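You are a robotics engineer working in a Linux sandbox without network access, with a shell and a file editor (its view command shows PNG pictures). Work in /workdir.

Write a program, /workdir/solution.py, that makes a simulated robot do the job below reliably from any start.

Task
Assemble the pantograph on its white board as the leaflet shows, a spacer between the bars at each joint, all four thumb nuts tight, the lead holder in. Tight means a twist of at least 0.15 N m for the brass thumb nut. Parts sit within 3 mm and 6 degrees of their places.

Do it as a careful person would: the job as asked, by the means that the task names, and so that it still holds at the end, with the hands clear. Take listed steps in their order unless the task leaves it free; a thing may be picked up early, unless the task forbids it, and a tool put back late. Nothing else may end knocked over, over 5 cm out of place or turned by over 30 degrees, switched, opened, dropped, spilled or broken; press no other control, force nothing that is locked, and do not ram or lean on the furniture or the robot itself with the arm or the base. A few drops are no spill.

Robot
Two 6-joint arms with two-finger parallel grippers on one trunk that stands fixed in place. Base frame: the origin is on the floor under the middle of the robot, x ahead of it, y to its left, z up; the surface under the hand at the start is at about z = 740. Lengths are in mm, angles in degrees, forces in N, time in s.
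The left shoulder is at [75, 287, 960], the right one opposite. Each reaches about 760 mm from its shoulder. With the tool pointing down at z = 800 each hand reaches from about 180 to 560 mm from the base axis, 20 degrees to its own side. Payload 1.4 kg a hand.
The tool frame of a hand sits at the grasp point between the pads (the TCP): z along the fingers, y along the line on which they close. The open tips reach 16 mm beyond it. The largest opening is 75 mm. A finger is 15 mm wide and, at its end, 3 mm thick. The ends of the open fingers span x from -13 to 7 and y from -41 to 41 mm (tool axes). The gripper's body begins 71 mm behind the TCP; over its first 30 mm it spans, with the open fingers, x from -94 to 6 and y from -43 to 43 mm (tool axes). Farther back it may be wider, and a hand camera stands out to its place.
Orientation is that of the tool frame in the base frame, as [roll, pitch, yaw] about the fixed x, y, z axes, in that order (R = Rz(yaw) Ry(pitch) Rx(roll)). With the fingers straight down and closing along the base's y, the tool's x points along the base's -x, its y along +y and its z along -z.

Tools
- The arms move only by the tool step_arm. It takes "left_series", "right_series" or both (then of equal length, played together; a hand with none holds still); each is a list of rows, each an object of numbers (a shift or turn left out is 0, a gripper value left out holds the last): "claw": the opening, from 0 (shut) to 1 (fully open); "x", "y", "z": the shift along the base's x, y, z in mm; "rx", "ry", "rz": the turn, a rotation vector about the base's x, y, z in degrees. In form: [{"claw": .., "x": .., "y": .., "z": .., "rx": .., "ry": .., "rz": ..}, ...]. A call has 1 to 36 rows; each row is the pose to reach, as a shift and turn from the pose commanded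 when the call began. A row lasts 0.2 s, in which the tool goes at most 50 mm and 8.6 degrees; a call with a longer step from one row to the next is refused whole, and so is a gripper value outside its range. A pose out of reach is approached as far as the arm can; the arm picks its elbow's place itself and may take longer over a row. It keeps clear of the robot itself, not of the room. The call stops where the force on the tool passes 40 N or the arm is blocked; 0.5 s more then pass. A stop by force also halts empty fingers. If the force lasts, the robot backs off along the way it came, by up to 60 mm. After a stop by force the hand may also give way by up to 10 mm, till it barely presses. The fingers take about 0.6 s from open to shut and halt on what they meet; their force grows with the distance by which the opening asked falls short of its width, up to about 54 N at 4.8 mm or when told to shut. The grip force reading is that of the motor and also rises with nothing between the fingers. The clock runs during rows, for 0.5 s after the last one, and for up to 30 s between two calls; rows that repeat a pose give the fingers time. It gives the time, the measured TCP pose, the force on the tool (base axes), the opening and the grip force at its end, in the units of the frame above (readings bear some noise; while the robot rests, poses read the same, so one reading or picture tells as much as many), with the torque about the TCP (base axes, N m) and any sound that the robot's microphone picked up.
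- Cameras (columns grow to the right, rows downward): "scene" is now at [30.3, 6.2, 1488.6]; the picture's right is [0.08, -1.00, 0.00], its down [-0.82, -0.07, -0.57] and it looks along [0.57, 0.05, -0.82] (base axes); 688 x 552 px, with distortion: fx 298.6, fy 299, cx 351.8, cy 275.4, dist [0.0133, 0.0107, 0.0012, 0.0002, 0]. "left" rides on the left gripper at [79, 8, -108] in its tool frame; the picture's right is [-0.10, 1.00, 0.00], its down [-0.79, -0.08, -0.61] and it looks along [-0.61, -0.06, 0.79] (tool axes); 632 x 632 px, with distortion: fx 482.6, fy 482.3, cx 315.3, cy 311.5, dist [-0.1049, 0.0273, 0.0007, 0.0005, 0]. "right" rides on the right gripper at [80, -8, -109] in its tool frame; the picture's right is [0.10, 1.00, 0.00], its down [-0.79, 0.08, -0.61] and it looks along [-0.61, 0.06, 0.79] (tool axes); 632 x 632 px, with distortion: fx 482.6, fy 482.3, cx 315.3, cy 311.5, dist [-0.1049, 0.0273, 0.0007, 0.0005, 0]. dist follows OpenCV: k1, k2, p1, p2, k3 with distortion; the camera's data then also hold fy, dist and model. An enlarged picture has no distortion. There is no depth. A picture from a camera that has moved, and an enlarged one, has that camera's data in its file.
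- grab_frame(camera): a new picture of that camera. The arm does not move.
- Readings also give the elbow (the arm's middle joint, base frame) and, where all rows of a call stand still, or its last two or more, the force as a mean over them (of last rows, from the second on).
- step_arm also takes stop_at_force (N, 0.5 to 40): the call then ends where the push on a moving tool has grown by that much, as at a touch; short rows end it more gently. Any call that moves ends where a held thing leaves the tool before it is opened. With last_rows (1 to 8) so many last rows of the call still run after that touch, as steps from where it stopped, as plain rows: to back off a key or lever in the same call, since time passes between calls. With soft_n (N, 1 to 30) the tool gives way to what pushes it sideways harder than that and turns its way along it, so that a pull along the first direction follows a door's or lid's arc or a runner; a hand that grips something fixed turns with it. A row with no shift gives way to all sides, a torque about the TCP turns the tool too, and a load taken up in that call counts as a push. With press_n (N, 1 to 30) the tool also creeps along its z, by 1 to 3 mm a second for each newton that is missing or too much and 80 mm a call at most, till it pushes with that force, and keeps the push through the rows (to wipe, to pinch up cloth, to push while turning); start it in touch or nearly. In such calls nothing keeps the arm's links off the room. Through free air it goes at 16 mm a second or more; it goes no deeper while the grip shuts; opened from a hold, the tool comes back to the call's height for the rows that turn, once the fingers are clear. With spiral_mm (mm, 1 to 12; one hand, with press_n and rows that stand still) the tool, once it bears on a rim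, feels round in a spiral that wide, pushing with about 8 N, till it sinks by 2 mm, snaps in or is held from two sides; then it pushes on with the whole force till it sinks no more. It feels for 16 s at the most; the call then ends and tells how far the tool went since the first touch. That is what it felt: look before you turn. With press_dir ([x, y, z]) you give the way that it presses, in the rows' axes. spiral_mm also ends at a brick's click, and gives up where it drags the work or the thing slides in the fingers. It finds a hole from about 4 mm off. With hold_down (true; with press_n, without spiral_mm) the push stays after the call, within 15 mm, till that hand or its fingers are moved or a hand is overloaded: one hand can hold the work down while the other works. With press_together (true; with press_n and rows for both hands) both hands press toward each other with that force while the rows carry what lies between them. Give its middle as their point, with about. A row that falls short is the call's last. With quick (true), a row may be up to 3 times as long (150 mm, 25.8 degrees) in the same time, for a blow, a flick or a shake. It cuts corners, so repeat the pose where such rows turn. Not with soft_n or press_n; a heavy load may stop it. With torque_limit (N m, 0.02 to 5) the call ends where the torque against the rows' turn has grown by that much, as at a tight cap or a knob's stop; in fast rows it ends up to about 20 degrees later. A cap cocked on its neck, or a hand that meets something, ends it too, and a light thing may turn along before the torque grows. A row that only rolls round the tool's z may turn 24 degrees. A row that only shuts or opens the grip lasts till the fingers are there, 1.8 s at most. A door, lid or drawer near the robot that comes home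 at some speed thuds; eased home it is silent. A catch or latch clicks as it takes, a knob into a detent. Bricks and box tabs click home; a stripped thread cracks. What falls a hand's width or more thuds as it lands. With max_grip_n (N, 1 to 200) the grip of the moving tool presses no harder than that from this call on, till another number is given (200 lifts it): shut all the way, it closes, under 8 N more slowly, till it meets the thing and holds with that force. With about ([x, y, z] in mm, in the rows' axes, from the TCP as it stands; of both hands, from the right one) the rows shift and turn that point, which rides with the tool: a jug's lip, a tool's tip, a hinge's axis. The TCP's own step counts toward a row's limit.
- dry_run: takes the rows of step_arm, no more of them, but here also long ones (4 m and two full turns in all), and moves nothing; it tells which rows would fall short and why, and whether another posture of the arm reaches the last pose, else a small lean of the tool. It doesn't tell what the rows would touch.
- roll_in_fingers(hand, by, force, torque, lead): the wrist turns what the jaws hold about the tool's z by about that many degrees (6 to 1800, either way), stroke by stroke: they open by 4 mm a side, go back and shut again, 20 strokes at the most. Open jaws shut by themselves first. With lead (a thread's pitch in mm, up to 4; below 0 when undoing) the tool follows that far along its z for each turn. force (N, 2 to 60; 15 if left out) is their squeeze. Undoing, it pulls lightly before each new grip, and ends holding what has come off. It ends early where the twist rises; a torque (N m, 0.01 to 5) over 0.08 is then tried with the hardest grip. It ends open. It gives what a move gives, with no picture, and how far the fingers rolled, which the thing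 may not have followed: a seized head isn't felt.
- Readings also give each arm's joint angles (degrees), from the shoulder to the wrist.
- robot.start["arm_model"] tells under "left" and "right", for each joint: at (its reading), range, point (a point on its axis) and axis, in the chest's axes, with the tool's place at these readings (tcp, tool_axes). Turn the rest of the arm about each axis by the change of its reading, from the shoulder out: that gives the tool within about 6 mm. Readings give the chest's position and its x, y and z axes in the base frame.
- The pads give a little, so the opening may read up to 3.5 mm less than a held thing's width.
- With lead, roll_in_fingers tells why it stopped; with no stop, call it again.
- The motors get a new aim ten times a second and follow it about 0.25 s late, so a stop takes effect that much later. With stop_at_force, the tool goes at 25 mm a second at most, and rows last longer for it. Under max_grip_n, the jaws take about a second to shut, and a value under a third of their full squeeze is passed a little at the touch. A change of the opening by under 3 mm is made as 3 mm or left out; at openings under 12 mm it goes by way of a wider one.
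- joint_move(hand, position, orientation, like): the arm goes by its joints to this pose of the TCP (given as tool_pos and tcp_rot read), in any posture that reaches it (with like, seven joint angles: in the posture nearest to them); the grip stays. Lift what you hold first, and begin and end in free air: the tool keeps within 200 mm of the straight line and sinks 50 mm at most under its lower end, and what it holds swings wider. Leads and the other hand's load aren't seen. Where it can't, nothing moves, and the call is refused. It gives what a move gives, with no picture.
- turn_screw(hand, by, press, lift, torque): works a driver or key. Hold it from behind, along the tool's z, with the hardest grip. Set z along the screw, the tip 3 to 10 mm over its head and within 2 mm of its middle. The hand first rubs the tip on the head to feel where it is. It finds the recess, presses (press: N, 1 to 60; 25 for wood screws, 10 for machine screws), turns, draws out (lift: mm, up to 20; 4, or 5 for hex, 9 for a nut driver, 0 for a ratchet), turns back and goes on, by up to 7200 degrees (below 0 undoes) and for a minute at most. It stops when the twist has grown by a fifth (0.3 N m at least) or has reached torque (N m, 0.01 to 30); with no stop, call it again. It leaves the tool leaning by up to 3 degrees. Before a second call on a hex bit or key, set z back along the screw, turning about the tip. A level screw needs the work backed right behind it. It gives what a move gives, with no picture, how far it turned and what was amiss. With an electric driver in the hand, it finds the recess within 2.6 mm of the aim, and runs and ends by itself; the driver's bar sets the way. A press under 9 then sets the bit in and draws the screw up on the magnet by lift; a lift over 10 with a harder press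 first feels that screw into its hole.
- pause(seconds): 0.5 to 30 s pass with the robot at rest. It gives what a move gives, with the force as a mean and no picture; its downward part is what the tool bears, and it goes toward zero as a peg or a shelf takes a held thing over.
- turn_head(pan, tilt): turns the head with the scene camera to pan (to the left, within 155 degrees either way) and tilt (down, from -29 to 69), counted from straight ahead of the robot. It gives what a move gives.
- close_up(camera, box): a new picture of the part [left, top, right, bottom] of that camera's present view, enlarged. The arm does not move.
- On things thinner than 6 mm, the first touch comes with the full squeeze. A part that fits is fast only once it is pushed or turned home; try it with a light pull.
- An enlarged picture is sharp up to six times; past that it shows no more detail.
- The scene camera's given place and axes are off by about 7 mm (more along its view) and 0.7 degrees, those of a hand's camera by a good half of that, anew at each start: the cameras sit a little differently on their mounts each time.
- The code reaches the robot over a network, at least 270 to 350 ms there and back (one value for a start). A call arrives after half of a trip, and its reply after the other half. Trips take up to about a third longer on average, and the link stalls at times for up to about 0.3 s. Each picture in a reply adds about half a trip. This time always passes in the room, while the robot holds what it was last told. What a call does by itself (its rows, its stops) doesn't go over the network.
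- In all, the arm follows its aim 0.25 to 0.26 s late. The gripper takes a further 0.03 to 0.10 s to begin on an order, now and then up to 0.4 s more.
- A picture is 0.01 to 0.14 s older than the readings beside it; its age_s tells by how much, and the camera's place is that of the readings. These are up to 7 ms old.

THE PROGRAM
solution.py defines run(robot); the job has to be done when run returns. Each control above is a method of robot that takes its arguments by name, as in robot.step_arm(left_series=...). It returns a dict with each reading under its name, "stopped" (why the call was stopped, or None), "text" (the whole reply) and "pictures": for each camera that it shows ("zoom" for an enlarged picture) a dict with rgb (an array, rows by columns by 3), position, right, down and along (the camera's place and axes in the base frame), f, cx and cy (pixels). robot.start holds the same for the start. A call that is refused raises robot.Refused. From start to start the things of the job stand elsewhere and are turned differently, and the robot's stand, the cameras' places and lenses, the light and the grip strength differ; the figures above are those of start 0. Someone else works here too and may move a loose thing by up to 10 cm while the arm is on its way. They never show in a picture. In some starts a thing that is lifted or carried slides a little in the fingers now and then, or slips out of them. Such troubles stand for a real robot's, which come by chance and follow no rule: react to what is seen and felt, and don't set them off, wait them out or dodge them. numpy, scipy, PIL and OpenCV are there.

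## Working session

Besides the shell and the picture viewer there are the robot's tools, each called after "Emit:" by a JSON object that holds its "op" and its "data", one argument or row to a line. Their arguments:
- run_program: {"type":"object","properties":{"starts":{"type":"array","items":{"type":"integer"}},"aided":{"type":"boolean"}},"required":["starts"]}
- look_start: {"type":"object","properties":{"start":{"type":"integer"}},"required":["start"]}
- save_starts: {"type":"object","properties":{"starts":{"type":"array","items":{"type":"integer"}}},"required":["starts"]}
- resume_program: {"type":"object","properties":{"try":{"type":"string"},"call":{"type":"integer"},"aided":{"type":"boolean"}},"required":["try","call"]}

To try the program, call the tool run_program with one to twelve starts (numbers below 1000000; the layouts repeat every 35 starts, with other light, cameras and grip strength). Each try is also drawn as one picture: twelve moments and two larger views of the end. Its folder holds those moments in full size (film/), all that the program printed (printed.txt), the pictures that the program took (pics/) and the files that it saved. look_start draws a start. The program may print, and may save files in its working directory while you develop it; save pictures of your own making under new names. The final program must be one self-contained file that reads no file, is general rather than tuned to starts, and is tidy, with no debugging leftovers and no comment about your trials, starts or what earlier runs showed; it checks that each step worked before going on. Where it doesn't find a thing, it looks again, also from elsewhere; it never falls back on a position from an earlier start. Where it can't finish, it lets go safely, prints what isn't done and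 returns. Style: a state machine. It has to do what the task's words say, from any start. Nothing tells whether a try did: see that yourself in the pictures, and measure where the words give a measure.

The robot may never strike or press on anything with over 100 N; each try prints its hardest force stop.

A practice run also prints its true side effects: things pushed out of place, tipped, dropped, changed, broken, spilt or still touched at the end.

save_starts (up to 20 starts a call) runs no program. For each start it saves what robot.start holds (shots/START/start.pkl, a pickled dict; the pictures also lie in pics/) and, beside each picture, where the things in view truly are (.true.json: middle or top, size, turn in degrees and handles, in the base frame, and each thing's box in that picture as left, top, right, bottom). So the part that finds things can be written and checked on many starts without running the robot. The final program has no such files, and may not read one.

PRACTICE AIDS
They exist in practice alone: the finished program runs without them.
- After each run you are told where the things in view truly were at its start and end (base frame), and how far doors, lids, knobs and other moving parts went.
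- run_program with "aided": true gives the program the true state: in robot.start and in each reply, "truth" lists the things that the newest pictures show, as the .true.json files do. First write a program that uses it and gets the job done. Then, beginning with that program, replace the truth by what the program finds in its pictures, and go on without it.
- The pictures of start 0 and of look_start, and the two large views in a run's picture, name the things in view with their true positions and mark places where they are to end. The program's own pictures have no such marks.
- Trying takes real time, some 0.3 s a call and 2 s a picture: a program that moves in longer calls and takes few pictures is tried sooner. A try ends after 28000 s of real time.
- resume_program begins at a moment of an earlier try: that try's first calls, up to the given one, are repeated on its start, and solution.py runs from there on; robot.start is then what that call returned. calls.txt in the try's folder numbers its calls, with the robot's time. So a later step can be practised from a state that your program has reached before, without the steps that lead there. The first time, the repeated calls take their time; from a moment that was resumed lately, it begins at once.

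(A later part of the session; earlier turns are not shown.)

```bash
cd /workdir; cat src/ovs.py; ls runs/025_start70 | head -100 | tr '\n' ' '; python3 src/ovs.py 025_start70 3 0.7 239 251 279 283 285 271
```

```text
import sys,glob,cv2,numpy as np
sys.path.insert(0,'/workdir/dev')
run,cols,scale=sys.argv[1],int(sys.argv[2]),float(sys.argv[3])
ims=[]
for n in sys.argv[4:]:
    num=''.join(c for c in n if c.isdigit()); suf=n[len(num):]
    fs=sorted(glob.glob(f'/workdir/runs/{run}*/ov_{int(num):04d}{suf}.jpg')) or sorted(glob.glob(f'/workdir/runs/{run}*/ov_{int(num):04d}*.jpg'))
    im=cv2.imread(fs[0]); im=cv2.resize(im,(int(632*scale),int(632*scale*im.shape[0]/im.shape[1])),interpolation=cv2.INTER_AREA)
    cv2.putText(im,n,(4,16),0,0.55,(0,255,255),2); ims.append(im)
h=max(i.shape[0] for i in ims); w=ims[0].shape[1]
out=np.zeros((h*((len(ims)-1)//cols+1),w*cols,3),np.uint8)
for k,i in enumerate(ims): out[k//cols*h:k//cols*h+i.shape[0],k%cols*w:k%cols*w+w]=i
cv2.imwrite('/tmp/m.png',out)
calls.txt film film.png log.txt ov_0008s22.jpg ov_0008s25.jpg ov_0008s38.jpg ov_0008s69.jpg ov_0013mount0.jpg ov_0013mount1.jpg ov_0015.jpg ov_0017.jpg ov_0019.jpg ov_0021.jpg ov_0023.jpg ov_0025.jpg ov_0027.jpg ov_0029.jpg ov_0035mount0.jpg ov_0035mount1.jpg ov_0037.jpg ov_0039.jpg ov_0041.jpg ov_0043.jpg ov_0045.jpg ov_0047.jpg ov_0049.jpg ov_0051.jpg ov_0056.jpg ov_0062.jpg ov_0064.jpg ov_0065.jpg ov_0067.jpg ov_0069.jpg ov_0072.jpg ov_0073.jpg ov_0075.jpg ov_0077.jpg ov_0079.jpg ov_0081.jpg ov_0087.jpg ov_0089.jpg ov_0094.jpg ov_0096.jpg ov_0097.jpg ov_0099.jpg ov_0101.jpg ov_0104.jpg ov_0105.jpg ov_0107.jpg ov_0109.jpg ov_0111.jpg ov_0117.jpg ov_0119.jpg ov_0125.jpg ov_0127.jpg ov_0136.jpg ov_0141.jpg ov_0143.jpg ov_0151.jpg ov_0159.jpg ov_0161.jpg ov_0162.jpg ov_0164.jpg ov_0166.jpg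 ov_0168.jpg ov_0174.jpg ov_0177.jpg ov_0182.jpg ov_0184.jpg ov_0193.jpg ov_0197.jpg ov_0204.jpg ov_0206.jpg ov_0214.jpg ov_0221.jpg ov_0223.jpg ov_0224.jpg ov_0226.jpg ov_0228.jpg ov_0230.jpg ov_0236.jpg ov_0239.jpg ov_0243.jpg ov_0249s24.jpg ov_0249s27.jpg ov_0249s71.jpg ov_0249s74.jpg ov_0251.jpg ov_0259s24.jpg ov_0259s27.jpg ov_0259s71.jpg ov_0259s74.jpg ov_0261.jpg ov_0263.jpg ov_0265.jpg ov_0267.jpg ov_0269.jpg ov_0271.jpg ov_0277s24.jpg 
```

View /tmp/m.png

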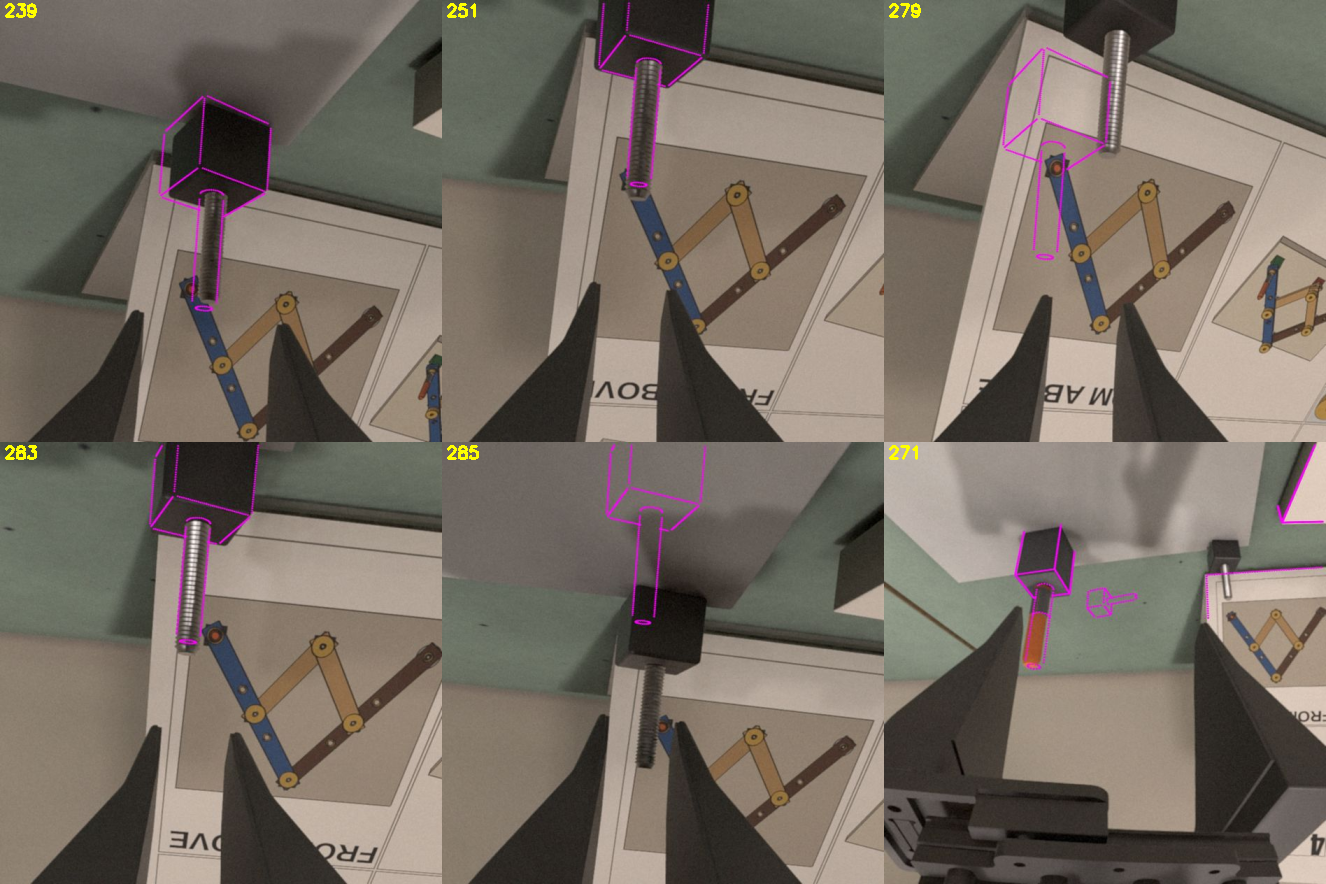

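```bash
cd /workdir/runs; awk -F'[][ ]' '$2>=255 && $2<=292' 025_start72/log.txt | cut -c1-230; echo; awk -F'[][ ]' '$2>=283 && $2<=350' 025_start95/log.txt | grep -v "line\|step\| board" | cut -c1-230; echo;  awk -F'[][ ]' '$2>=145 && $2<=215' 025_start81/log.txt | grep -v "line\|step\| board" | cut -c1-230
```

```text
[255 547s]   step 15.0 over 0.29 off [ 0.5  0.7 15.3 -0.  -0.3  0.4] F[0.3, -0.6, 0.2] T[-0.02, 0.03, 0.0] gap 18.4
[256 549s]   step 7.0 over -0.2 off [-0.4  0.6  6.8 -0.  -0.3  0.4] F[0.4, -0.5, -0.3] T[0.0, 0.04, -0.02] gap 18.4
[257 550s]   pressed [-0.1  0.9  5.4  0.1 -0.2  0.4] F[-1.9, -0.1, -0.2] T[0.03, 0.01, -0.02] gap 18.4
[260 554s] == CHECK real 1347 cpu 147
[261 554s] mounted spacer [ 0.6  0.9  0.3 -0.  -0.  -0. ] 0.9 202 truth [489.0, 201.0, 776.0] tilt 0 yaw -48.0 d [1.4 0.1 0.3] mytilt 0.1
[261 554s] == CHOOSE real 1349 cpu 148
[261 554s] == FETCH real 1351 cpu 149
[261 554s] FETCH spacer on the right joint right cost 0.72 at [ 479.6 -177.1  760. ] lean 27.99 width 20 skew 0 slack 0.0 roll -0.0
[264 567s] loose spacer [-0.4  0.6  0.3 -0.   0.   0. ] 0.8 236 truth [478.0, -185.0, 759.0] tilt 0 yaw -90.0 d [2.9 1.4 0.3] mytilt 0.0
[266 572s]    settle [-1.  -1.3  1.2 -0.2 -0.1 -0.1]
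[268 574s] gripped 18.4 [ 0.1 -0.3  0.6  0.3 -0.2  0. ]
[270 576s] load spacer [ 0.3 -0.3  0.2 -0.  -0.   0. ] 0.39 157 truth [479.0, -185.0, 809.0] tilt 4 yaw -90.0 d [3.2 2.2 0.1] mytilt 0.2
[270 576s] TROUBLE FETCH the spacer is not to be seen between the fingers
[270 576s] == RECOVER real 1381 cpu 150
[274 584s] == SURVEY real 1394 cpu 150
[277 590s] board 0.92 1788 [-1.2 -1.3 -0.   0.  -0.   0. ]
[280 590s]   seen spacer 0.84 [ 480.5 -176.9  760. ] 0.06 -0.04 False
[280 590s] == CHOOSE real 1417 cpu 154
[280 590s] == FETCH real 1418 cpu 155
[280 590s] FETCH spacer on the right joint right cost 1.2 at [ 479.5 -232.   760. ] lean 27.96 width 20 skew 0 slack 0.0 roll -0.0
[282 604s] loose spacer [-0.6  0.7  0.   0.   0.   0. ] 0.88 236 truth [478.0, -240.0, 759.0] tilt 0 yaw -90.0 d [-0.6  1.2  0. ] mytilt 0.0
[285 609s] gripped 18.4 [ 0.1 -0.3  1.2 -0.1 -0.1 -0. ]
[287 611s] load spacer [ 0.1  0.2 -0.3  0.2  0.1 -0.1] 0.81 157 truth [478.0, -239.0, 808.0] tilt 1 yaw -90.0 d [-1.1  1.3  0.5] mytilt 0.4
[287 611s] == CARRY real 1441 cpu 156
[287 611s] CARRY True [496.6  85.8 784. ] lean 28.07
[289 616s] load spacer [ 0.1 -0.  -0.1  0.1  0.  -0.1] 0.82 158 truth [495.0, 79.0, 817.0] tilt 0 yaw -147.0 d [-1.  -0.8  0.2] mytilt 0.1
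[289 616s] == INSERT real 1452 cpu 156
[290 616s] board [-0.  -0.1 -0.3 -0.   0.   0. ] 0.88 1214
[290 616s]   line (0, 0) 23.0 [[-0.1, 0.1, 15.5], [-0.1, 0.1, 15.5]] [-0.1  0.   0.2]
[292 620s] board [ 0.3 -0.3 -0.3  0.   0.  -0. ] 0.88 1142
[292 620s]   line (0, 0) 23.0 [[-0.6, -0.1, -0.4], [-0.6, -0.1, -0.4]] [-0.3  0.1 -0. ]

[283 600s] load short pale bar [ 0. -0.  0. -0.  0.  0.] 0.93 337 truth [486.0, 7.0, 771.0] tilt 0 yaw -37.0 d [ 1.   1.1 -0.9] mytilt 0.2
[284 602s]   pressed [-0.7  0.9 -1.7  0.   0.1 -0. ] F[3.3, -3.3, 7.7] T[0.06, 0.15, -0.02] gap 21.0
[287 606s] == CHECK real 1410 cpu 148
[288 606s] mounted short pale bar [ 0.1  0.1  0.2 -0.  -0.1 -0. ] 0.98 421 truth [487.0, 7.0, 771.0] tilt 0 yaw -37.0 d [0.6 0.6 0.2] mytilt 0.1
[288 606s] == CHOOSE real 1412 cpu 149
[288 606s] == FETCH real 1414 cpu 150
[288 606s] FETCH spacer on the top joint right cost 2.47 at [ 524.8 -185.1  760. ] lean 44.02 width 20 skew 0 slack 0.0 roll -0.0
[291 621s] loose spacer [-1.5  1.3 -0.6  0.  -0.   0. ] 0.97 237 truth [528.0, -175.0, 759.0] tilt 0 yaw -90.0 d [ 1.5  1.8 -0.6] mytilt 0.1
[294 626s] gripped 18.2 [-0.5  0.7  0.1 -0.2 -0.2 -0. ]
[296 628s] load spacer [ 0.2  0.6 -0.1  0.   0.  -0. ] 0.35 180 truth [526.0, -174.0, 806.0] tilt 3 yaw -88.0 d [ 1.2 -0.3 -0.5] mytilt 0.3
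[296 628s] TROUBLE FETCH the spacer is not to be seen between the fingers
[296 628s] == RECOVER real 1441 cpu 151
[300 636s] == SURVEY real 1454 cpu 151
[306 642s]   seen spacer 0.83 [ 524.1 -184.6  760. ] 0.02 -0.02 False
[306 642s] == CHOOSE real 1477 cpu 154
[306 642s] == FETCH real 1481 cpu 155
[306 642s] FETCH spacer on the top joint right cost 2.56 at [ 524.1 -184.6  760. ] lean 48.02 width 20 skew 0 slack 0.0 roll -0.0
[308 654s] loose spacer [-1.1  1.  -0.5 -0.  -0.   0. ] 0.97 236 truth [527.0, -174.0, 759.0] tilt 0 yaw -88.0 d [-0.4  0.5 -0.5] mytilt 0.1
[311 660s] gripped 18.3 [ 0.  -0.1  0.7 -0.2  0.3 -0. ]
[313 662s] load spacer [-0.8  0.  -0.1 -0.2 -0.1  0.2] 0.88 171 truth [528.0, -174.0, 807.0] tilt 0 yaw -92.0 d [-1.3 -0.1 -0.4] mytilt 0.1
[313 662s] == CARRY real 1503 cpu 156
[313 662s] CARRY True [619.3  21.2 784. ] lean 47.87
[315 666s] load spacer [-0.1  0.1  0.2 -0.1  0.   0.1] 0.89 170 truth [625.0, 28.0, 814.0] tilt 0 yaw -55.0 d [-1.9  0.7  0.5] mytilt 0.2
[315 666s] == INSERT real 1511 cpu 156
[323 680s]   pressed [-0.3  1.1  3.6 -0.   0.3  0.2] F[-1.7, -1.2, 0.2] T[0.01, -0.01, -0.02] gap 18.3
[326 684s] == CHECK real 1546 cpu 158
[327 684s] mounted spacer [ 0.6  0.5  0.9  0.  -0.   0. ] 0.92 211 truth [624.0, 31.0, 776.0] tilt 0 yaw -54.0 d [0.5 0.4 0.9] mytilt 0.0
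[327 684s] == CHOOSE real 1548 cpu 158
[327 684s] == FETCH real 1549 cpu 159
[327 684s] FETCH spacer on the left joint right cost 1.93 at [ 525.  -240.2  760. ] lean 40.01 width 20 skew 0 slack 0.0 roll -0.0
[329 689s] loose spacer [-1.3 -0.  -0.3  0.   0.   0. ] 0.91 236 truth [528.0, -230.0, 759.0] tilt 0 yaw -90.0 d [-0.8  0.5 -0.3] mytilt 0.0
[332 694s] gripped 0.0 [-0.2 -1.3  0.6 -0.1  0.3 -0.2]
[333 696s] TROUBLE FETCH the fingers missed the spacer
[333 696s] == RECOVER real 1564 cpu 160
[333 696s] == SURVEY real 1564 cpu 160
[339 701s]   seen lead holder 0.75 [ 683.7 -289.   834. ] 0.0 -1.04 False
[339 701s]   seen lead holder 0.0 [ 681.4 -289.2  834. ] 0.0 -1.04 True
[339 701s]   seen lead holder 0.0 [ 681.4 -289.2  834. ] 0.0 -1.04 True
[339 701s]   seen thumb nut 0.93 [ 455.6 -178.3  757.5] 0.11 0.0 False
[339 701s]   seen thumb nut 0.92 [ 455.  -342.4  757.5] 0.11 0.03 False
[339 701s]   seen thumb nut 0.92 [ 451.5 -221.1  757.5] 0.12 0.13 False
[339 701s]   seen thumb nut 0.9 [ 462.9 -295.4  757.5] 0.09 0.04 False
[339 701s]   seen spacer 0.8 [ 541.1 -231.5  760. ] 0.04 -0.03 False
[339 701s]   seen spacer 0.8 [ 539.8 -286.1  760. ] 0.03 -0.03 False
[339 701s]   seen spacer 0.79 [ 538.6 -340.9  760. ] 0.04 -0.01 False
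[339 701s] == CHOOSE real 1585 cpu 163
[339 701s] == FETCH real 1586 cpu 164
[339 701s] FETCH spacer on the left joint right cost 1.93 at [ 539.8 -286.1  760. ] lean 40.01 width 20 skew 0 slack 0.0 roll -0.0
[341 713s] loose spacer [-2.   1.8 -0.6  0.   0.  -0. ] 0.95 237 truth [543.0, -276.0, 759.0] tilt 0 yaw -92.0 d [-2.1  1.7 -0.6] mytilt 0.0
[344 719s] gripped 18.3 [-1.1  0.4  0.  -0.   0.  -0. ]
[346 720s] load spacer [-0.4  0.2  0.3 -0.1  0.4  0.1] 0.93 166 truth [542.0, -276.0, 805.0] tilt 0 yaw -83.0 d [-1.8  1.5 -0.3] mytilt 0.4
[346 720s] == CARRY real 1608 cpu 165
[346 720s] CARRY True [532.4  86.5 784. ] lean 40.37
[348 725s] load spacer [ 0.1 -0.1 -0.1  0.1  0.  -0.1] 0.9 167 truth [537.0, 98.0, 815.0] tilt 0 yaw -66.0 d [-1.1  0.1  0.3] mytilt 0.1
[348 725s] == INSERT real 1619 cpu 165

[146 397s] loose black pivot [-10.  -10.    0.    0.    0.   -3.1] 0.0 0 truth [361.0, -170.0, 750.0] tilt 90 yaw -88.0 d [-5.5 -7.3 -0. ] mytilt 90.1
[148 400s]   seen black pivot 0.62 [ 385.7 -157.9  756.2] 72.14 109.1 False
[148 400s]   seen black pivot 0.57 [ 863.4 -260.1  750. ] 90.03 -98.48 False
[148 400s]   seen black pivot 0.41 [461.5 -52.5 766. ] 90.0 89.42 False
[148 400s]   seen black pivot 0.38 [687.9 -56.9 761.5] 89.96 -81.74 False
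[148 400s]   seen black pivot 0.35 [ 397.2 -188.   755.6] 45.36 -161.71 False
[148 400s]   seen black pivot 0.33 [ 396.3 -225.7  756.5] 75.61 104.15 False
[148 400s]   seen black pivot 0.32 [719.3 -72.7 750. ] 89.94 -83.12 False
[148 400s] == CHOOSE real 973 cpu 174
[148 400s] == FETCH real 973 cpu 174
[148 400s] FETCH black pivot in the left pocket left cost 7.46 at [ 385.7 -157.9  756.2] lean 48.98 width 6 skew 0 slack 0.0 roll 0.59
[150 422s] loose black pivot [ 1.7  1.5 -0.  -0.7 -1.3 -2.7] 0.2 444 truth [361.0, -170.0, 750.0] tilt 90 yaw -88.0 d [21.7 19.4 10.4] mytilt 73.2
[152 424s]   seen black pivot 0.75 [ 379.9 -160.5  750. ] 90.1 -176.43 False
[152 424s] TROUBLE FETCH the black pivot is not where it was
[152 424s] == RECOVER real 1011 cpu 177
[152 424s] == SURVEY real 1011 cpu 177
[158 434s] == CHOOSE real 1045 cpu 181
[158 434s] == FETCH real 1045 cpu 182
[158 434s] FETCH black pivot in the left pocket left cost 6.64 at [ 379.9 -160.5  750. ] lean 44.1 width 6 skew 0 slack 0.0 roll 0.0
[160 450s] loose black pivot [-10.  -10.    0.    0.    0.   -3.1] 0.0 0 truth [361.0, -170.0, 750.0] tilt 90 yaw -88.0 d [-5.7 -9.7 -0.1] mytilt 90.1
[162 452s]   seen black pivot 0.63 [ 384.2 -158.1  756.4] 69.3 104.45 False
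[162 452s]   seen black pivot 0.5 [ 854.6 -256.9  754.1] 47.38 2.04 False
[162 452s]   seen black pivot 0.41 [461.1 -52.3 766. ] 89.96 89.3 False
[162 452s]   seen black pivot 0.39 [451.5  76.8 753.4] 57.86 -177.42 False
[162 452s]   seen black pivot 0.38 [725.9 -93.8 758. ] 22.57 -9.06 False
[162 452s]   seen black pivot 0.38 [ 395.2 -250.8  756.5] 75.01 106.04 False
[162 452s]   seen black pivot 0.37 [700.3 -53.9 757. ] 90.01 -82.26 False
[162 452s] TROUBLE FETCH the black pivot is not where it was
[162 452s] == RECOVER real 1094 cpu 199
[162 452s] == SURVEY real 1094 cpu 199
[168 477s]   seen black pivot 0.91 [ 377.9 -162.   750. ] 90.07 -177.97 False
[168 477s] == CHOOSE real 1140 cpu 203
[168 477s] == FETCH real 1141 cpu 203
[168 477s] FETCH black pivot in the left pocket left cost 6.15 at [ 384.2 -158.1  756.4] lean 45.52 width 6 skew 0 slack 0.0 roll 0.55
[170 490s] loose black pivot [ 5.2  3.9 -0.3  0.6  2.9 -3.1] 0.21 444 truth [361.0, -170.0, 750.0] tilt 90 yaw -88.0 d [25.8 20.1 11.5] mytilt 68.1
[172 493s]   seen black pivot 0.76 [ 378.  -161.5  750. ] 90.05 -178.51 False
[172 493s] TROUBLE FETCH the black pivot is not where it was
[172 493s] == RECOVER real 1162 cpu 205
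[172 493s] == SURVEY real 1162 cpu 205
[178 503s] == CHOOSE real 1186 cpu 207
[178 503s] == FETCH real 1186 cpu 208
[178 503s] FETCH black pivot in the left pocket left cost 6.29 at [ 378.  -161.5  750. ] lean 40.05 width 6 skew 0 slack 0.0 roll 0.0
[180 516s] loose black pivot [ 2.5  0.4 -0.6 -0.   0.1  0.6] 0.95 148 truth [361.0, -170.0, 750.0] tilt 90 yaw -88.0 d [ 4.9 -0.8 -0.7] mytilt 90.0
[183 523s] gripped 3.8 [-0.2 -1.2 -0.  -0.1  0.2  0. ]
[185 525s] load black pivot [ 0.1 -0.1  0.3  0.1 -0.8  0.2] 1.0 35 truth [361.0, -170.0, 879.0] tilt 90 yaw -88.0 d [ 5.9 -1.2  0.2] mytilt 90.5
[185 525s] == CARRY real 1210 cpu 208
[185 525s] CARRY True [590.8 159.8 759. ] lean 50.78
[187 531s] load black pivot [ 0.2  0.  -0.1 -0.  -0.3  0. ] 0.89 38 truth [588.0, 154.0, 829.0] tilt 1 yaw 2.0 d [ 1.  -3.  -0.6] mytilt 0.6
[187 531s] == INSERT real 1222 cpu 209
[200 551s]   pressed [-1.  -0.   1.  -0.2 -0.1 -0.1] F[-0.9, -0.2, 1.0] T[0.01, -0.01, -0.02] gap 3.8
[203 555s] == CHECK real 1268 cpu 211
[204 555s] mounted black pivot [-0.9 -1.6 -5.8 -0.1 -0.3  0.1] 0.93 232 truth [590.0, 151.0, 773.0] tilt 0 yaw 3.0 d [-1.1 -1.4 -5.3] mytilt 0.3
[207 558s] mounted black pivot [-0.3  1.1  0.  -0.   0.3  0.2] 0.85 306 truth [590.0, 151.0, 773.0] tilt 0 yaw 3.0 d [-0.5  1.4  0.5] mytilt 0.3
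[207 558s] == CHOOSE real 1278 cpu 212
[207 558s] == FETCH real 1278 cpu 212
[207 558s] FETCH black pivot in the right pocket right cost 1.45 at [ 642.5 -193.1  758. ] lean 40.04 width 6 skew 0 slack 0.0 roll -0.0
[210 571s] loose black pivot [-0.7  0.6  0.4  0.1  0.1  1.9] 0.85 209 truth [640.0, -202.0, 772.0] tilt 0 yaw 93.0 d [2.4 5.2 0.9] mytilt 0.1
[212 576s]    settle [-0.3 -0.5  2.1  0.2 -0.  -0.1]
[214 578s] gripped 4.3 [-0.5 -0.5  0.1  0.1  0.1 -0.1]
```

```bash
cd /workdir; awk '$1>=327 && $1<=334' runs/025_start95/raw.txt | cut -c1-260; cat runs/025_start95/printed.txt | tail -20; python3 src/ovs.py 025_start72 2 0.7 264 270; cp /tmp/m.png /tmp/a.png; python3 src/ovs.py 025_start95 2 0.7 296 329; python3 -c "
import cv2,numpy as np
cv2.imwrite('/tmp/m.png',np.vstack([cv2.imread('/tmp/a.png'),cv2.imread('/tmp/m.png')]))"
```

```text
327 683.5 close_up {'camera': 'right', 'box': [242, 93, 409, 261]}
328 688.8 step_arm {'right_series': 13} [527.3, -235.9, 817.4] [-179.2, 38.6, -137.3] [2.5, 0.0, 0.5] [-0.01, 0.02, 0.0] 32.3 0.1
329 688.8 close_up {'camera': 'right', 'box': [247, 57, 405, 215]}
330 690.9 step_arm {'right_series': 2} [525.2, -235.7, 816.6] [-179.4, 38.4, -137.4] [1.2, -0.5, -1.0] [-0.05, 0.0, -0.03] 32.3 0.1
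331 693.1 step_arm {'right_series': 7} [526.0, -235.8, 771.1] [-179.2, 38.5, -137.3] [0.9, -0.4, 0.3] [0.0, 0.07, 0.0] 32.3 0.1
332 694.4 step_arm {'right_series': 1} [524.9, -236.6, 770.6] [-179.7, 38.6, -137.7] [-0.2, -0.1, 1.8] [-0.03, 0.05, 0.01] 0.0 42.4
333 695.7 step_arm {'right_series': 1} [525.5, -235.9, 770.5] [-179.3, 38.8, -137.4] [-0.4, 1.0, -0.5] [0.0, 0.01, 0.02] 32.1 0.1
334 701.4 step_arm {'right_series': 23} [188.3, -510.9, 977.4] [-178.8, 8.7, 121.2] [0.2, 0.4, -1.6] [0.03, -0.03, 0.04] 32.1 0.1
fetch: the spacer is not to be seen between the fingers
fetch: the fingers missed the spacer
```

View /tmp/m.png

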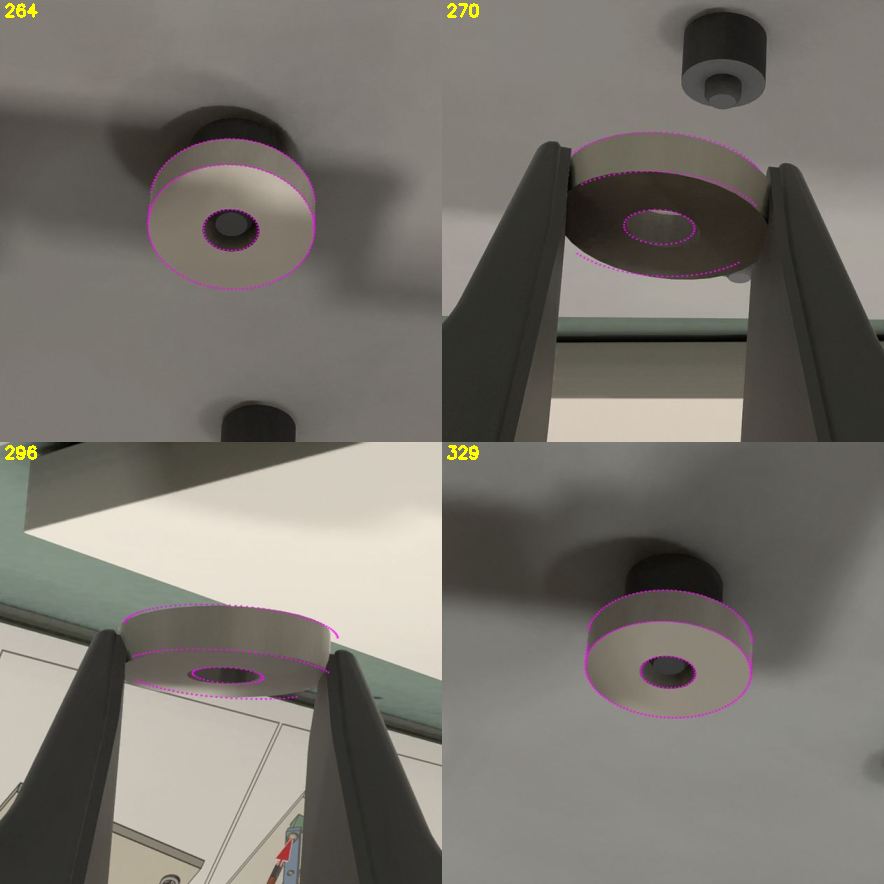

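```bash
cd /workdir; python3 src/ovs.py 025_start70 3 0.7 249s24 259s24 277s24 249s27 259s27 277s27;  ls runs/025_start70/ov_02{49,59,77}*; awk '$1>=236 && $1<=290' runs/025_start70/raw.txt | grep step_arm | cut -c1-200
```

```text
runs/025_start70/ov_0249s24.jpg
runs/025_start70/ov_0249s27.jpg
runs/025_start70/ov_0249s71.jpg
runs/025_start70/ov_0249s74.jpg
runs/025_start70/ov_0259s24.jpg
runs/025_start70/ov_0259s27.jpg
runs/025_start70/ov_0259s71.jpg
runs/025_start70/ov_0259s74.jpg
runs/025_start70/ov_0277s24.jpg
runs/025_start70/ov_0277s27.jpg
runs/025_start70/ov_0277s71.jpg
runs/025_start70/ov_0277s74.jpg
237 538.6 step_arm {'left_series': 25} [185.6, 546.8, 979.1] [178.7, 13.1, -113.9] [-0.1, -1.4, -0.1] [-0.01, 0.03, -0.02] 18.2 0.0
238 546.1 step_arm {'right_series': 33} [698.8, -109.8, 807.2] [-177.8, 43.9, -164.4] [3.3, 1.1, 0.0] [0.01, -0.07, 0.01] 32.2 0.2
240 548.5 step_arm {'right_series': 4} [631.1, -132.4, 762.7] [-177.3, 25.0, -164.1] [-0.5, -0.6, 0.2] [0.0, -0.01, -0.01] 74.9 0.0
242 553.2 step_arm {'right_series': 9} [586.7, -143.5, 877.2] [-179.4, 20.3, -161.7] [-0.6, -0.6, -0.5] [-0.01, -0.01, -0.02] 74.9 0.0
244 559.7 step_arm {'right_series': 24} [200.1, -503.3, 981.9] [-178.2, 7.2, 120.7] [0.3, -0.8, -0.4] [-0.01, -0.01, 0.0] 74.9 0.2
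250 595.0 step_arm {'right_series': 31} [717.7, -104.7, 815.3] [-176.1, 54.6, -168.5] [-7.6, -2.3, 1.5] [0.04, -0.03, -0.05] 17.8 0.0
252 597.7 step_arm {'right_series': 6} [717.3, -103.5, 875.1] [-176.1, 54.6, -168.4] [1.1, -0.2, -0.9] [-0.01, -0.02, 0.02] 74.9 0.0
254 605.2 step_arm {'right_series': 30} [201.1, -503.3, 980.5] [-178.0, 7.3, 120.8] [1.2, -1.1, 0.5] [0.01, 0.0, -0.01] 74.9 0.1
260 616.3 step_arm {'right_series': 22} [543.8, -177.0, 877.8] [-177.9, 10.8, 166.4] [1.4, -0.1, 0.3] [0.01, 0.03, -0.01] 74.9 0.0
262 632.7 step_arm {'right_series': 7} [437.2, -196.5, 878.4] [-178.4, -3.8, 168.4] [0.3, -0.6, -2.1] [-0.09, 0.0, -0.02] 74.9 0.0
264 648.7 step_arm {'right_series': 10} [509.3, -30.8, 876.3] [-177.9, 18.1, -177.2] [-2.8, -0.6, 0.5] [-0.01, 0.01, 0.0] 74.9 0.1
266 664.6 step_arm {'right_series': 6} [423.3, -42.0, 880.4] [-179.0, 0.6, -170.4] [-1.8, -0.1, -0.8] [-0.03, -0.02, 0.0] 74.9 0.0
268 682.2 step_arm {'right_series': 14} [557.8, -315.1, 876.9] [-177.4, 11.0, 149.4] [0.5, 1.4, -1.2] [0.03, -0.01, -0.01] 74.9 0.0
270 690.4 step_arm {'right_series': 9} [602.3, -167.0, 873.0] [-176.8, 26.7, 164.6] [2.4, 1.1, -0.2] [-0.01, -0.01, -0.02] 74.9 0.1
272 697.3 step_arm {'right_series': 24} [200.9, -503.1, 980.4] [-178.0, 7.3, 120.6] [1.4, -1.0, 0.4] [0.04, 0.01, -0.01] 74.9 0.1
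278 710.6 step_arm {'right_series': 31} [703.7, -109.4, 811.6] [-178.7, 45.3, -156.4] [1.6, 0.6, 0.1] [-0.01, 0.01, 0.0] 18.2 0.0
280 712.9 step_arm {'right_series': 3} [658.6, -122.0, 797.4] [179.5, 33.0, -157.5] [4.2, 1.0, -1.8] [0.01, 0.0, 0.02] 74.5 0.1
282 720.5 step_arm {'right_series': 10} [721.5, -98.2, 815.2] [-174.7, 54.4, -176.7] [-2.3, -1.1, 0.2] [0.01, 0.02, 0.01] 18.5 0.0
284 750.1 step_arm {'right_series': 2} [721.5, -101.7, 823.3] [-176.0, 55.7, -176.8] [-6.9, -2.5, 0.9] [0.01, -0.06, -0.04] 18.5 0.1
286 753.0 step_arm {'right_series': 6} [718.3, -103.2, 875.0] [-175.1, 54.3, -175.8] [4.5, 0.9, 0.1] [0.0, 0.1, 0.03] 74.9 0.1
288 760.5 step_arm {'right_series': 30} [199.2, -503.5, 980.6] [-178.1, 7.4, 120.4] [1.5, -1.1, -0.1] [-0.01, 0.02, -0.01] 74.9 0.0Traceback (most recent call last):
  File "/workdir/src/ovs.py", line 8, in <module>
    im=cv2.imread(fs[0]); im=cv2.resize(im,(int(632*scale),int(632*scale*im.shape[0]/im.shape[1])),interpolation=cv2.INTER_AREA)
                  ~~^^^
IndexError: list index out of range
```

View /workdir/runs/025_start70/film.png

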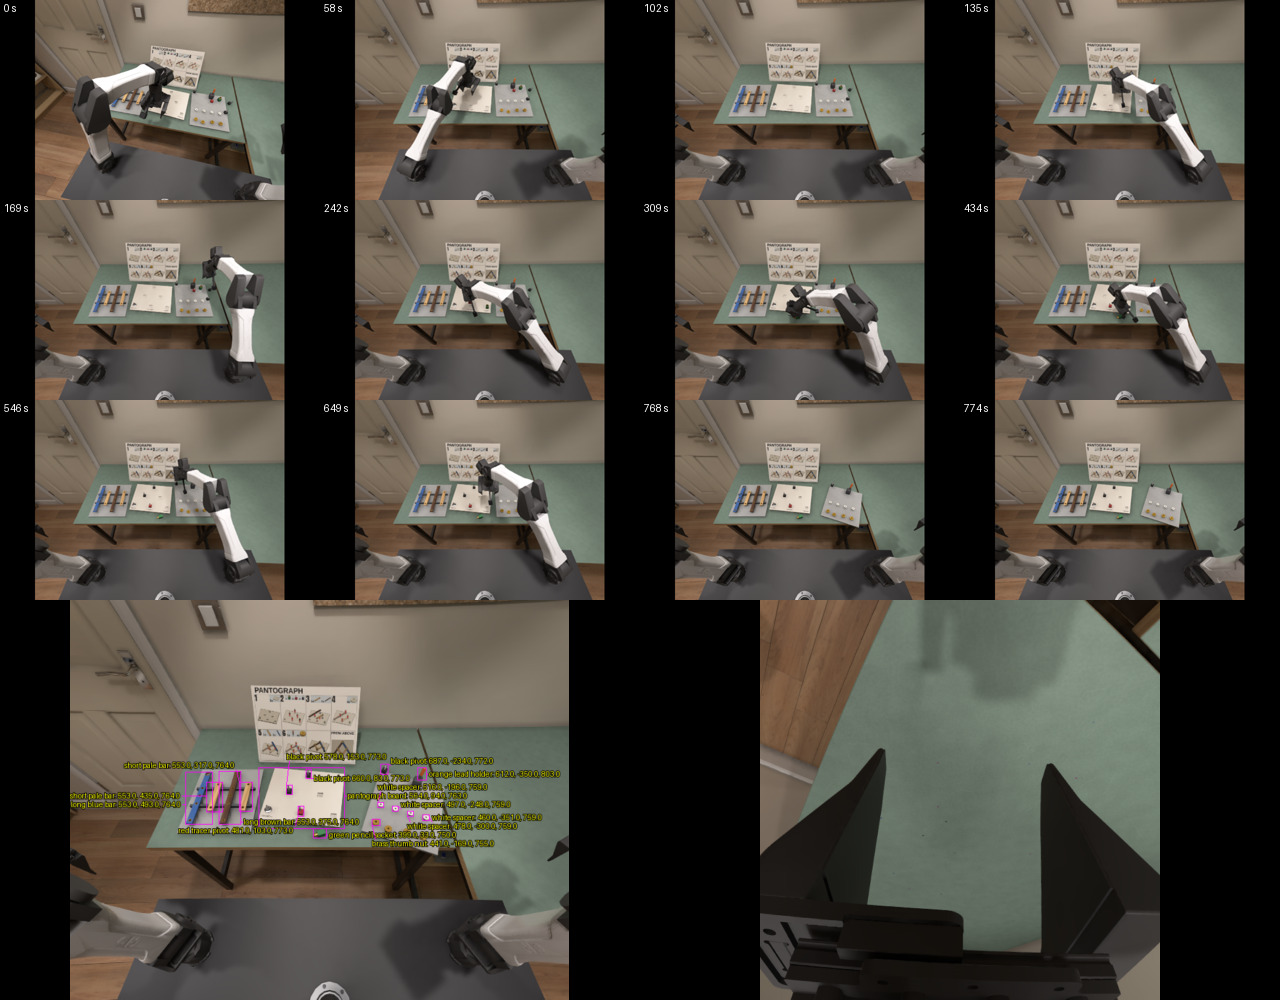

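```bash
cd /workdir; python3 src/ovs.py 025_start70 4 0.55 97 127 136 141 143 162 184 193 197 204 206 224; awk '$1>=124 && $1<=205' runs/025_start70/raw.txt | grep step_arm | cut -c1-200
```

```text
124 301.1 step_arm {'right_series': 6} [648.3, -371.2, 816.1] [-174.5, 38.0, 131.1] [5.7, 0.5, -2.0] [-0.03, 0.02, -0.02] 18.9 53.4
126 309.5 step_arm {'right_series': 29} [392.3, 63.9, 813.7] [176.6, 36.3, -92.5] [0.3, 0.0, -1.6] [-0.04, 0.02, -0.02] 18.9 54.4
128 312.3 step_arm {'right_series': 2} [393.8, 65.1, 815.6] [176.9, 36.6, -92.3] [0.1, 0.3, -0.7] [-0.06, -0.02, -0.01] 18.9 53.8
129 314.8 step_arm {'right_series': 8} [397.2, 72.3, 765.2] [178.6, 38.4, -91.0] [-0.4, -0.3, 3.3] [-0.09, -0.02, -0.05] 18.9 54.5
130 317.0 step_arm {'right_series': 7} [393.8, 69.1, 752.7] [177.5, 37.7, -91.6] [-1.1, 0.3, 0.1] [0.03, -0.02, 0.04] 18.9 53.7
131 318.2 step_arm {'right_series': 2} [393.2, 69.3, 753.0] [177.4, 37.6, -91.6] [0.6, 0.2, -0.5] [0.03, -0.04, 0.01] 18.9 53.6
132 319.2 step_arm {'right_series': 1} [393.3, 68.3, 752.6] [177.5, 37.6, -91.5] [0.8, 0.3, -1.0] [0.04, 0.02, -0.01] 31.8 0.0
133 321.4 step_arm {'right_series': 6} [393.6, 68.3, 816.0] [177.2, 37.2, -91.6] [-0.3, 0.3, -0.9] [0.05, -0.01, 0.03] 31.8 0.0
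134 328.2 step_arm {'right_series': 29} [201.0, -502.9, 981.1] [-178.3, 7.1, 120.9] [1.3, -1.4, 0.3] [0.02, -0.01, 0.0] 31.8 0.1
135 334.4 step_arm {'left_series': 26} [380.5, 76.0, 827.0] [178.3, 11.9, 91.6] [0.9, -1.0, 0.1] [-0.01, 0.03, 0.05] 32.2 0.0
137 336.6 step_arm {'left_series': 2} [382.9, 72.4, 827.2] [178.2, 12.0, 91.4] [-1.5, 2.0, 0.4] [0.01, -0.02, 0.01] 32.2 0.0
138 339.0 step_arm {'left_series': 8} [381.4, 71.5, 763.4] [178.4, 11.9, 91.5] [-1.7, 1.9, 0.7] [0.03, 0.02, 0.02] 32.2 0.0
139 340.2 step_arm {'left_series': 1} [381.9, 70.7, 764.0] [178.4, 11.9, 91.4] [-0.6, 1.5, 3.4] [-0.02, -0.01, -0.02] 19.2 54.0
140 342.4 step_arm {'left_series': 6} [382.9, 71.4, 828.9] [178.5, 11.8, 91.5] [0.3, 0.2, -1.5] [-0.06, -0.02, 0.02] 19.2 54.0
142 348.6 step_arm {'left_series': 23} [482.5, 171.9, 828.9] [-176.8, 11.3, -133.2] [-1.3, 0.0, -0.9] [-0.07, 0.01, 0.0] 19.2 53.9
144 350.6 step_arm {'left_series': 2} [482.5, 172.2, 828.8] [-176.8, 11.3, -132.9] [1.2, -0.4, -0.1] [-0.02, -0.02, 0.02] 19.2 53.7
145 352.9 step_arm {'left_series': 7} [481.3, 172.8, 787.0] [-176.8, 11.3, -132.7] [-0.2, 0.8, 0.4] [0.05, 0.01, -0.02] 19.2 53.6
146 355.1 step_arm {'left_series': 7} [481.1, 171.7, 778.6] [-176.8, 11.3, -132.8] [1.7, -0.8, 3.8] [0.02, 0.02, 0.0] 19.2 54.3
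147 356.3 step_arm {'left_series': 2} [481.5, 171.6, 779.0] [-176.8, 11.3, -132.8] [-1.8, 1.3, 0.2] [-0.01, -0.01, 0.0] 19.2 54.3
148 357.3 step_arm {'left_series': 1} [481.6, 172.3, 778.6] [-176.8, 11.3, -132.8] [0.3, -0.6, -0.2] [0.03, 0.01, -0.02] 32.2 0.1
149 358.8 step_arm {'left_series': 3} [482.4, 171.3, 820.9] [-176.9, 11.2, -132.9] [0.5, 0.0, -1.1] [-0.02, -0.01, -0.02] 32.2 0.0
150 365.5 step_arm {'left_series': 29} [452.8, 157.5, 832.9] [171.7, -41.5, 51.2] [0.6, 0.2, -0.3] [0.01, -0.02, 0.01] 18.2 0.0
152 367.5 step_arm {'left_series': 2} [454.8, 153.9, 834.5] [171.5, -41.5, 51.0] [-0.7, 1.5, 0.7] [-0.02, -0.04, -0.02] 18.2 0.1
153 369.9 step_arm {'left_series': 8} [452.9, 153.6, 777.9] [171.7, -41.8, 50.7] [-0.7, 1.3, 1.8] [-0.01, 0.01, -0.01] 18.2 0.0
154 371.1 step_arm {'left_series': 2} [453.9, 154.8, 777.4] [171.5, -42.3, 51.0] [-1.8, 1.7, 3.2] [-0.01, 0.01, -0.01] 17.8 0.1
155 372.4 step_arm {'left_series': 2} [454.3, 154.3, 777.1] [171.6, -42.8, 50.9] [-1.5, 0.8, 4.8] [-0.05, 0.0, 0.02] 17.8 0.2
156 373.6 step_arm {'left_series': 2} [454.1, 153.9, 777.3] [171.4, -42.7, 51.1] [-1.1, 1.8, 4.6] [0.0, -0.02, -0.01] 17.8 0.1
157 374.8 step_arm {'left_series': 1} [454.3, 153.7, 777.5] [171.2, -42.7, 50.7] [0.2, -1.5, 3.8] [0.04, 0.01, 0.0] 4.2 53.9
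158 376.9 step_arm {'left_series': 6} [452.2, 152.2, 831.6] [172.3, -40.9, 49.7] [-0.1, -0.3, -2.0] [0.03, -0.04, 0.01] 4.2 53.6
160 384.2 step_arm {'left_series': 25} [649.1, 71.8, 854.0] [-173.3, 50.3, -177.5] [-2.6, 1.4, 0.0] [0.02, -0.01, 0.02] 4.2 54.6
163 388.9 step_arm {'left_series': 10} [648.0, 75.5, 808.7] [-172.6, 50.7, -177.6] [-1.6, 1.7, 0.2] [0.0, 0.04, 0.0] 4.2 53.9
165 391.6 step_arm {'left_series': 5} [647.5, 74.5, 807.9] [-172.5, 50.7, -177.6] [-2.1, 0.8, 0.9] [0.0, 0.02, 0.02] 4.2 54.3
167 394.1 step_arm {'left_series': 5} [648.1, 73.8, 807.8] [-172.6, 50.6, -178.3] [-1.6, 0.3, 0.6] [0.01, 0.0, -0.02] 4.2 54.1
169 397.1 step_arm {'left_series': 7} [648.9, 72.7, 801.6] [-172.4, 51.0, -178.1] [-2.6, 1.4, 0.7] [-0.01, -0.02, 0.02] 4.2 53.9
170 398.4 step_arm {'left_series': 2} [649.6, 73.5, 799.3] [-172.5, 51.0, -178.2] [-0.5, 1.2, 1.1] [0.0, -0.01, 0.04] 4.2 53.7
171 399.6 step_arm {'left_series': 2} [650.0, 74.3, 800.1] [-172.5, 51.0, -178.1] [3.1, -1.0, -1.1] [0.02, -0.02, 0.01] 4.2 53.8
172 400.8 step_arm {'left_series': 1} [649.8, 74.0, 800.0] [-172.5, 51.0, -178.1] [2.2, -0.7, 0.1] [0.03, -0.08, 0.01] 18.2 0.1
173 402.2 step_arm {'left_series': 3} [648.4, 75.5, 838.2] [-172.8, 50.6, -178.3] [0.2, 0.7, -1.0] [0.05, -0.02, -0.03] 18.2 0.1
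175 411.8 step_arm {'left_series': 30} [185.5, 548.6, 979.4] [178.6, 13.3, -113.7] [1.3, 1.5, 0.6] [-0.03, 0.02, -0.01] 18.2 0.0
176 416.4 step_arm {'right_series': 19} [550.8, -334.0, 827.2] [-179.1, 6.7, 176.5] [1.3, 0.4, 1.0] [-0.02, -0.01, 0.01] 17.8 0.0
178 418.5 step_arm {'right_series': 2} [548.5, -332.7, 825.2] [-179.3, 6.5, 173.4] [-5.1, 0.4, -0.8] [-0.03, 0.01, 0.01] 17.8 0.1
179 420.6 step_arm {'right_series': 6} [548.7, -332.3, 787.9] [-179.3, 6.6, 173.4] [4.7, -0.5, -0.5] [0.04, 0.03, 0.02] 17.8 0.1
180 421.8 step_arm {'right_series': 1} [548.9, -332.4, 787.7] [-179.3, 6.5, 173.4] [-1.4, 0.0, -0.9] [-0.01, 0.01, 0.03] 4.2 54.2
181 423.4 step_arm {'right_series': 3} [548.2, -331.9, 843.8] [-179.3, 6.3, 173.4] [3.3, -0.8, 0.5] [0.0, 0.0, 0.02] 4.2 53.8
183 429.1 step_arm {'right_series': 16} [392.9, -3.6, 844.9] [179.7, 6.3, -144.9] [1.2, 1.3, -1.0] [0.0, 0.0, -0.01] 4.2 54.0
185 431.2 step_arm {'right_series': 2} [392.9, -3.6, 844.9] [179.7, 6.3, -144.9] [1.9, 1.6, 0.1] [0.03, 0.0, 0.01] 4.2 54.3
186 433.6 step_arm {'right_series': 8} [392.3, -4.7, 797.4] [179.6, 6.1, -145.0] [-0.1, -0.2, 19.0] [0.11, -0.19, -0.02] 4.2 54.4
187 435.8 step_arm {'right_series': 7} [391.3, -4.8, 794.8] [179.7, 6.0, -145.0] [-3.2, -2.1, 28.0] [0.18, -0.27, -0.03] 4.2 54.1
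188 437.3 step_arm {'right_series': 3} [393.2, -4.3, 798.8] [179.5, 6.5, -145.0] [0.2, 0.3, 7.9] [0.04, -0.08, -0.03] 4.2 53.9
189 438.5 step_arm {'right_series': 1} [392.4, -5.0, 796.1] [179.7, 6.2, -145.0] [-1.5, 0.1, 0.3] [0.0, 0.02, -0.02] 18.2 0.1
190 439.8 step_arm {'right_series': 2} [393.4, -3.9, 820.3] [179.8, 6.1, -144.9] [0.0, 0.9, -0.9] [0.01, 0.01, 0.0] 18.2 0.0
191 446.0 step_arm {'right_series': 26} [200.1, -502.6, 980.5] [-178.2, 7.6, 120.7] [0.4, -1.4, 0.4] [-0.03, 0.0, -0.04] 18.2 0.0
192 452.3 step_arm {'left_series': 27} [379.2, -5.9, 829.3] [-178.2, 23.2, 137.5] [-2.2, 2.3, 0.6] [0.01, -0.01, 0.0] 18.2 0.1
194 455.0 step_arm {'left_series': 6} [381.1, -6.4, 887.6] [-178.2, 23.1, 137.5] [-0.5, -0.2, -0.7] [0.01, -0.04, -0.01] 74.9 0.0
196 464.5 step_arm {'left_series': 18} [364.8, -28.7, 829.1] [-176.1, 8.8, -123.1] [1.0, -0.8, 0.0] [-0.01, 0.01, -0.05] 31.5 0.0
198 466.4 step_arm {'left_series': 2} [364.8, -27.6, 828.5] [-176.3, 8.8, -122.6] [0.3, 0.5, 0.5] [0.0, 0.01, -0.01] 31.5 0.0
199 468.8 step_arm {'left_series': 8} [364.9, -29.5, 767.0] [-176.2, 8.8, -122.5] [-0.7, -0.5, -0.6] [0.01, 0.01, -0.02] 31.5 0.0
200 470.0 step_arm {'left_series': 2} [363.4, -27.0, 764.7] [-176.5, 8.9, -122.5] [1.0, -0.8, -0.2] [0.01, 0.0, -0.04] 31.5 0.0
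201 471.2 step_arm {'left_series': 2} [364.7, -28.5, 765.8] [-176.2, 8.8, -122.5] [-1.3, 0.8, 0.4] [0.0, -0.01, -0.01] 31.5 0.1
202 472.4 step_arm {'left_series': 1} [364.7, -28.7, 765.9] [-176.1, 8.8, -122.1] [0.0, -0.7, 0.2] [-0.03, 0.0, -0.05] 18.9 54.2
203 474.5 step_arm {'left_series': 6} [365.0, -27.4, 830.9] [-176.3, 8.8, -122.2] [0.0, -0.3, -1.4] [-0.01, -0.04, 0.01] 18.9 54.5
205 478.7 step_arm {'left_series': 11} [481.3, 173.0, 828.4] [-177.2, 11.3, -132.7] [1.4, -1.1, -0.8] [0.04, -0.01, 0.06] 18.9 53.9
```

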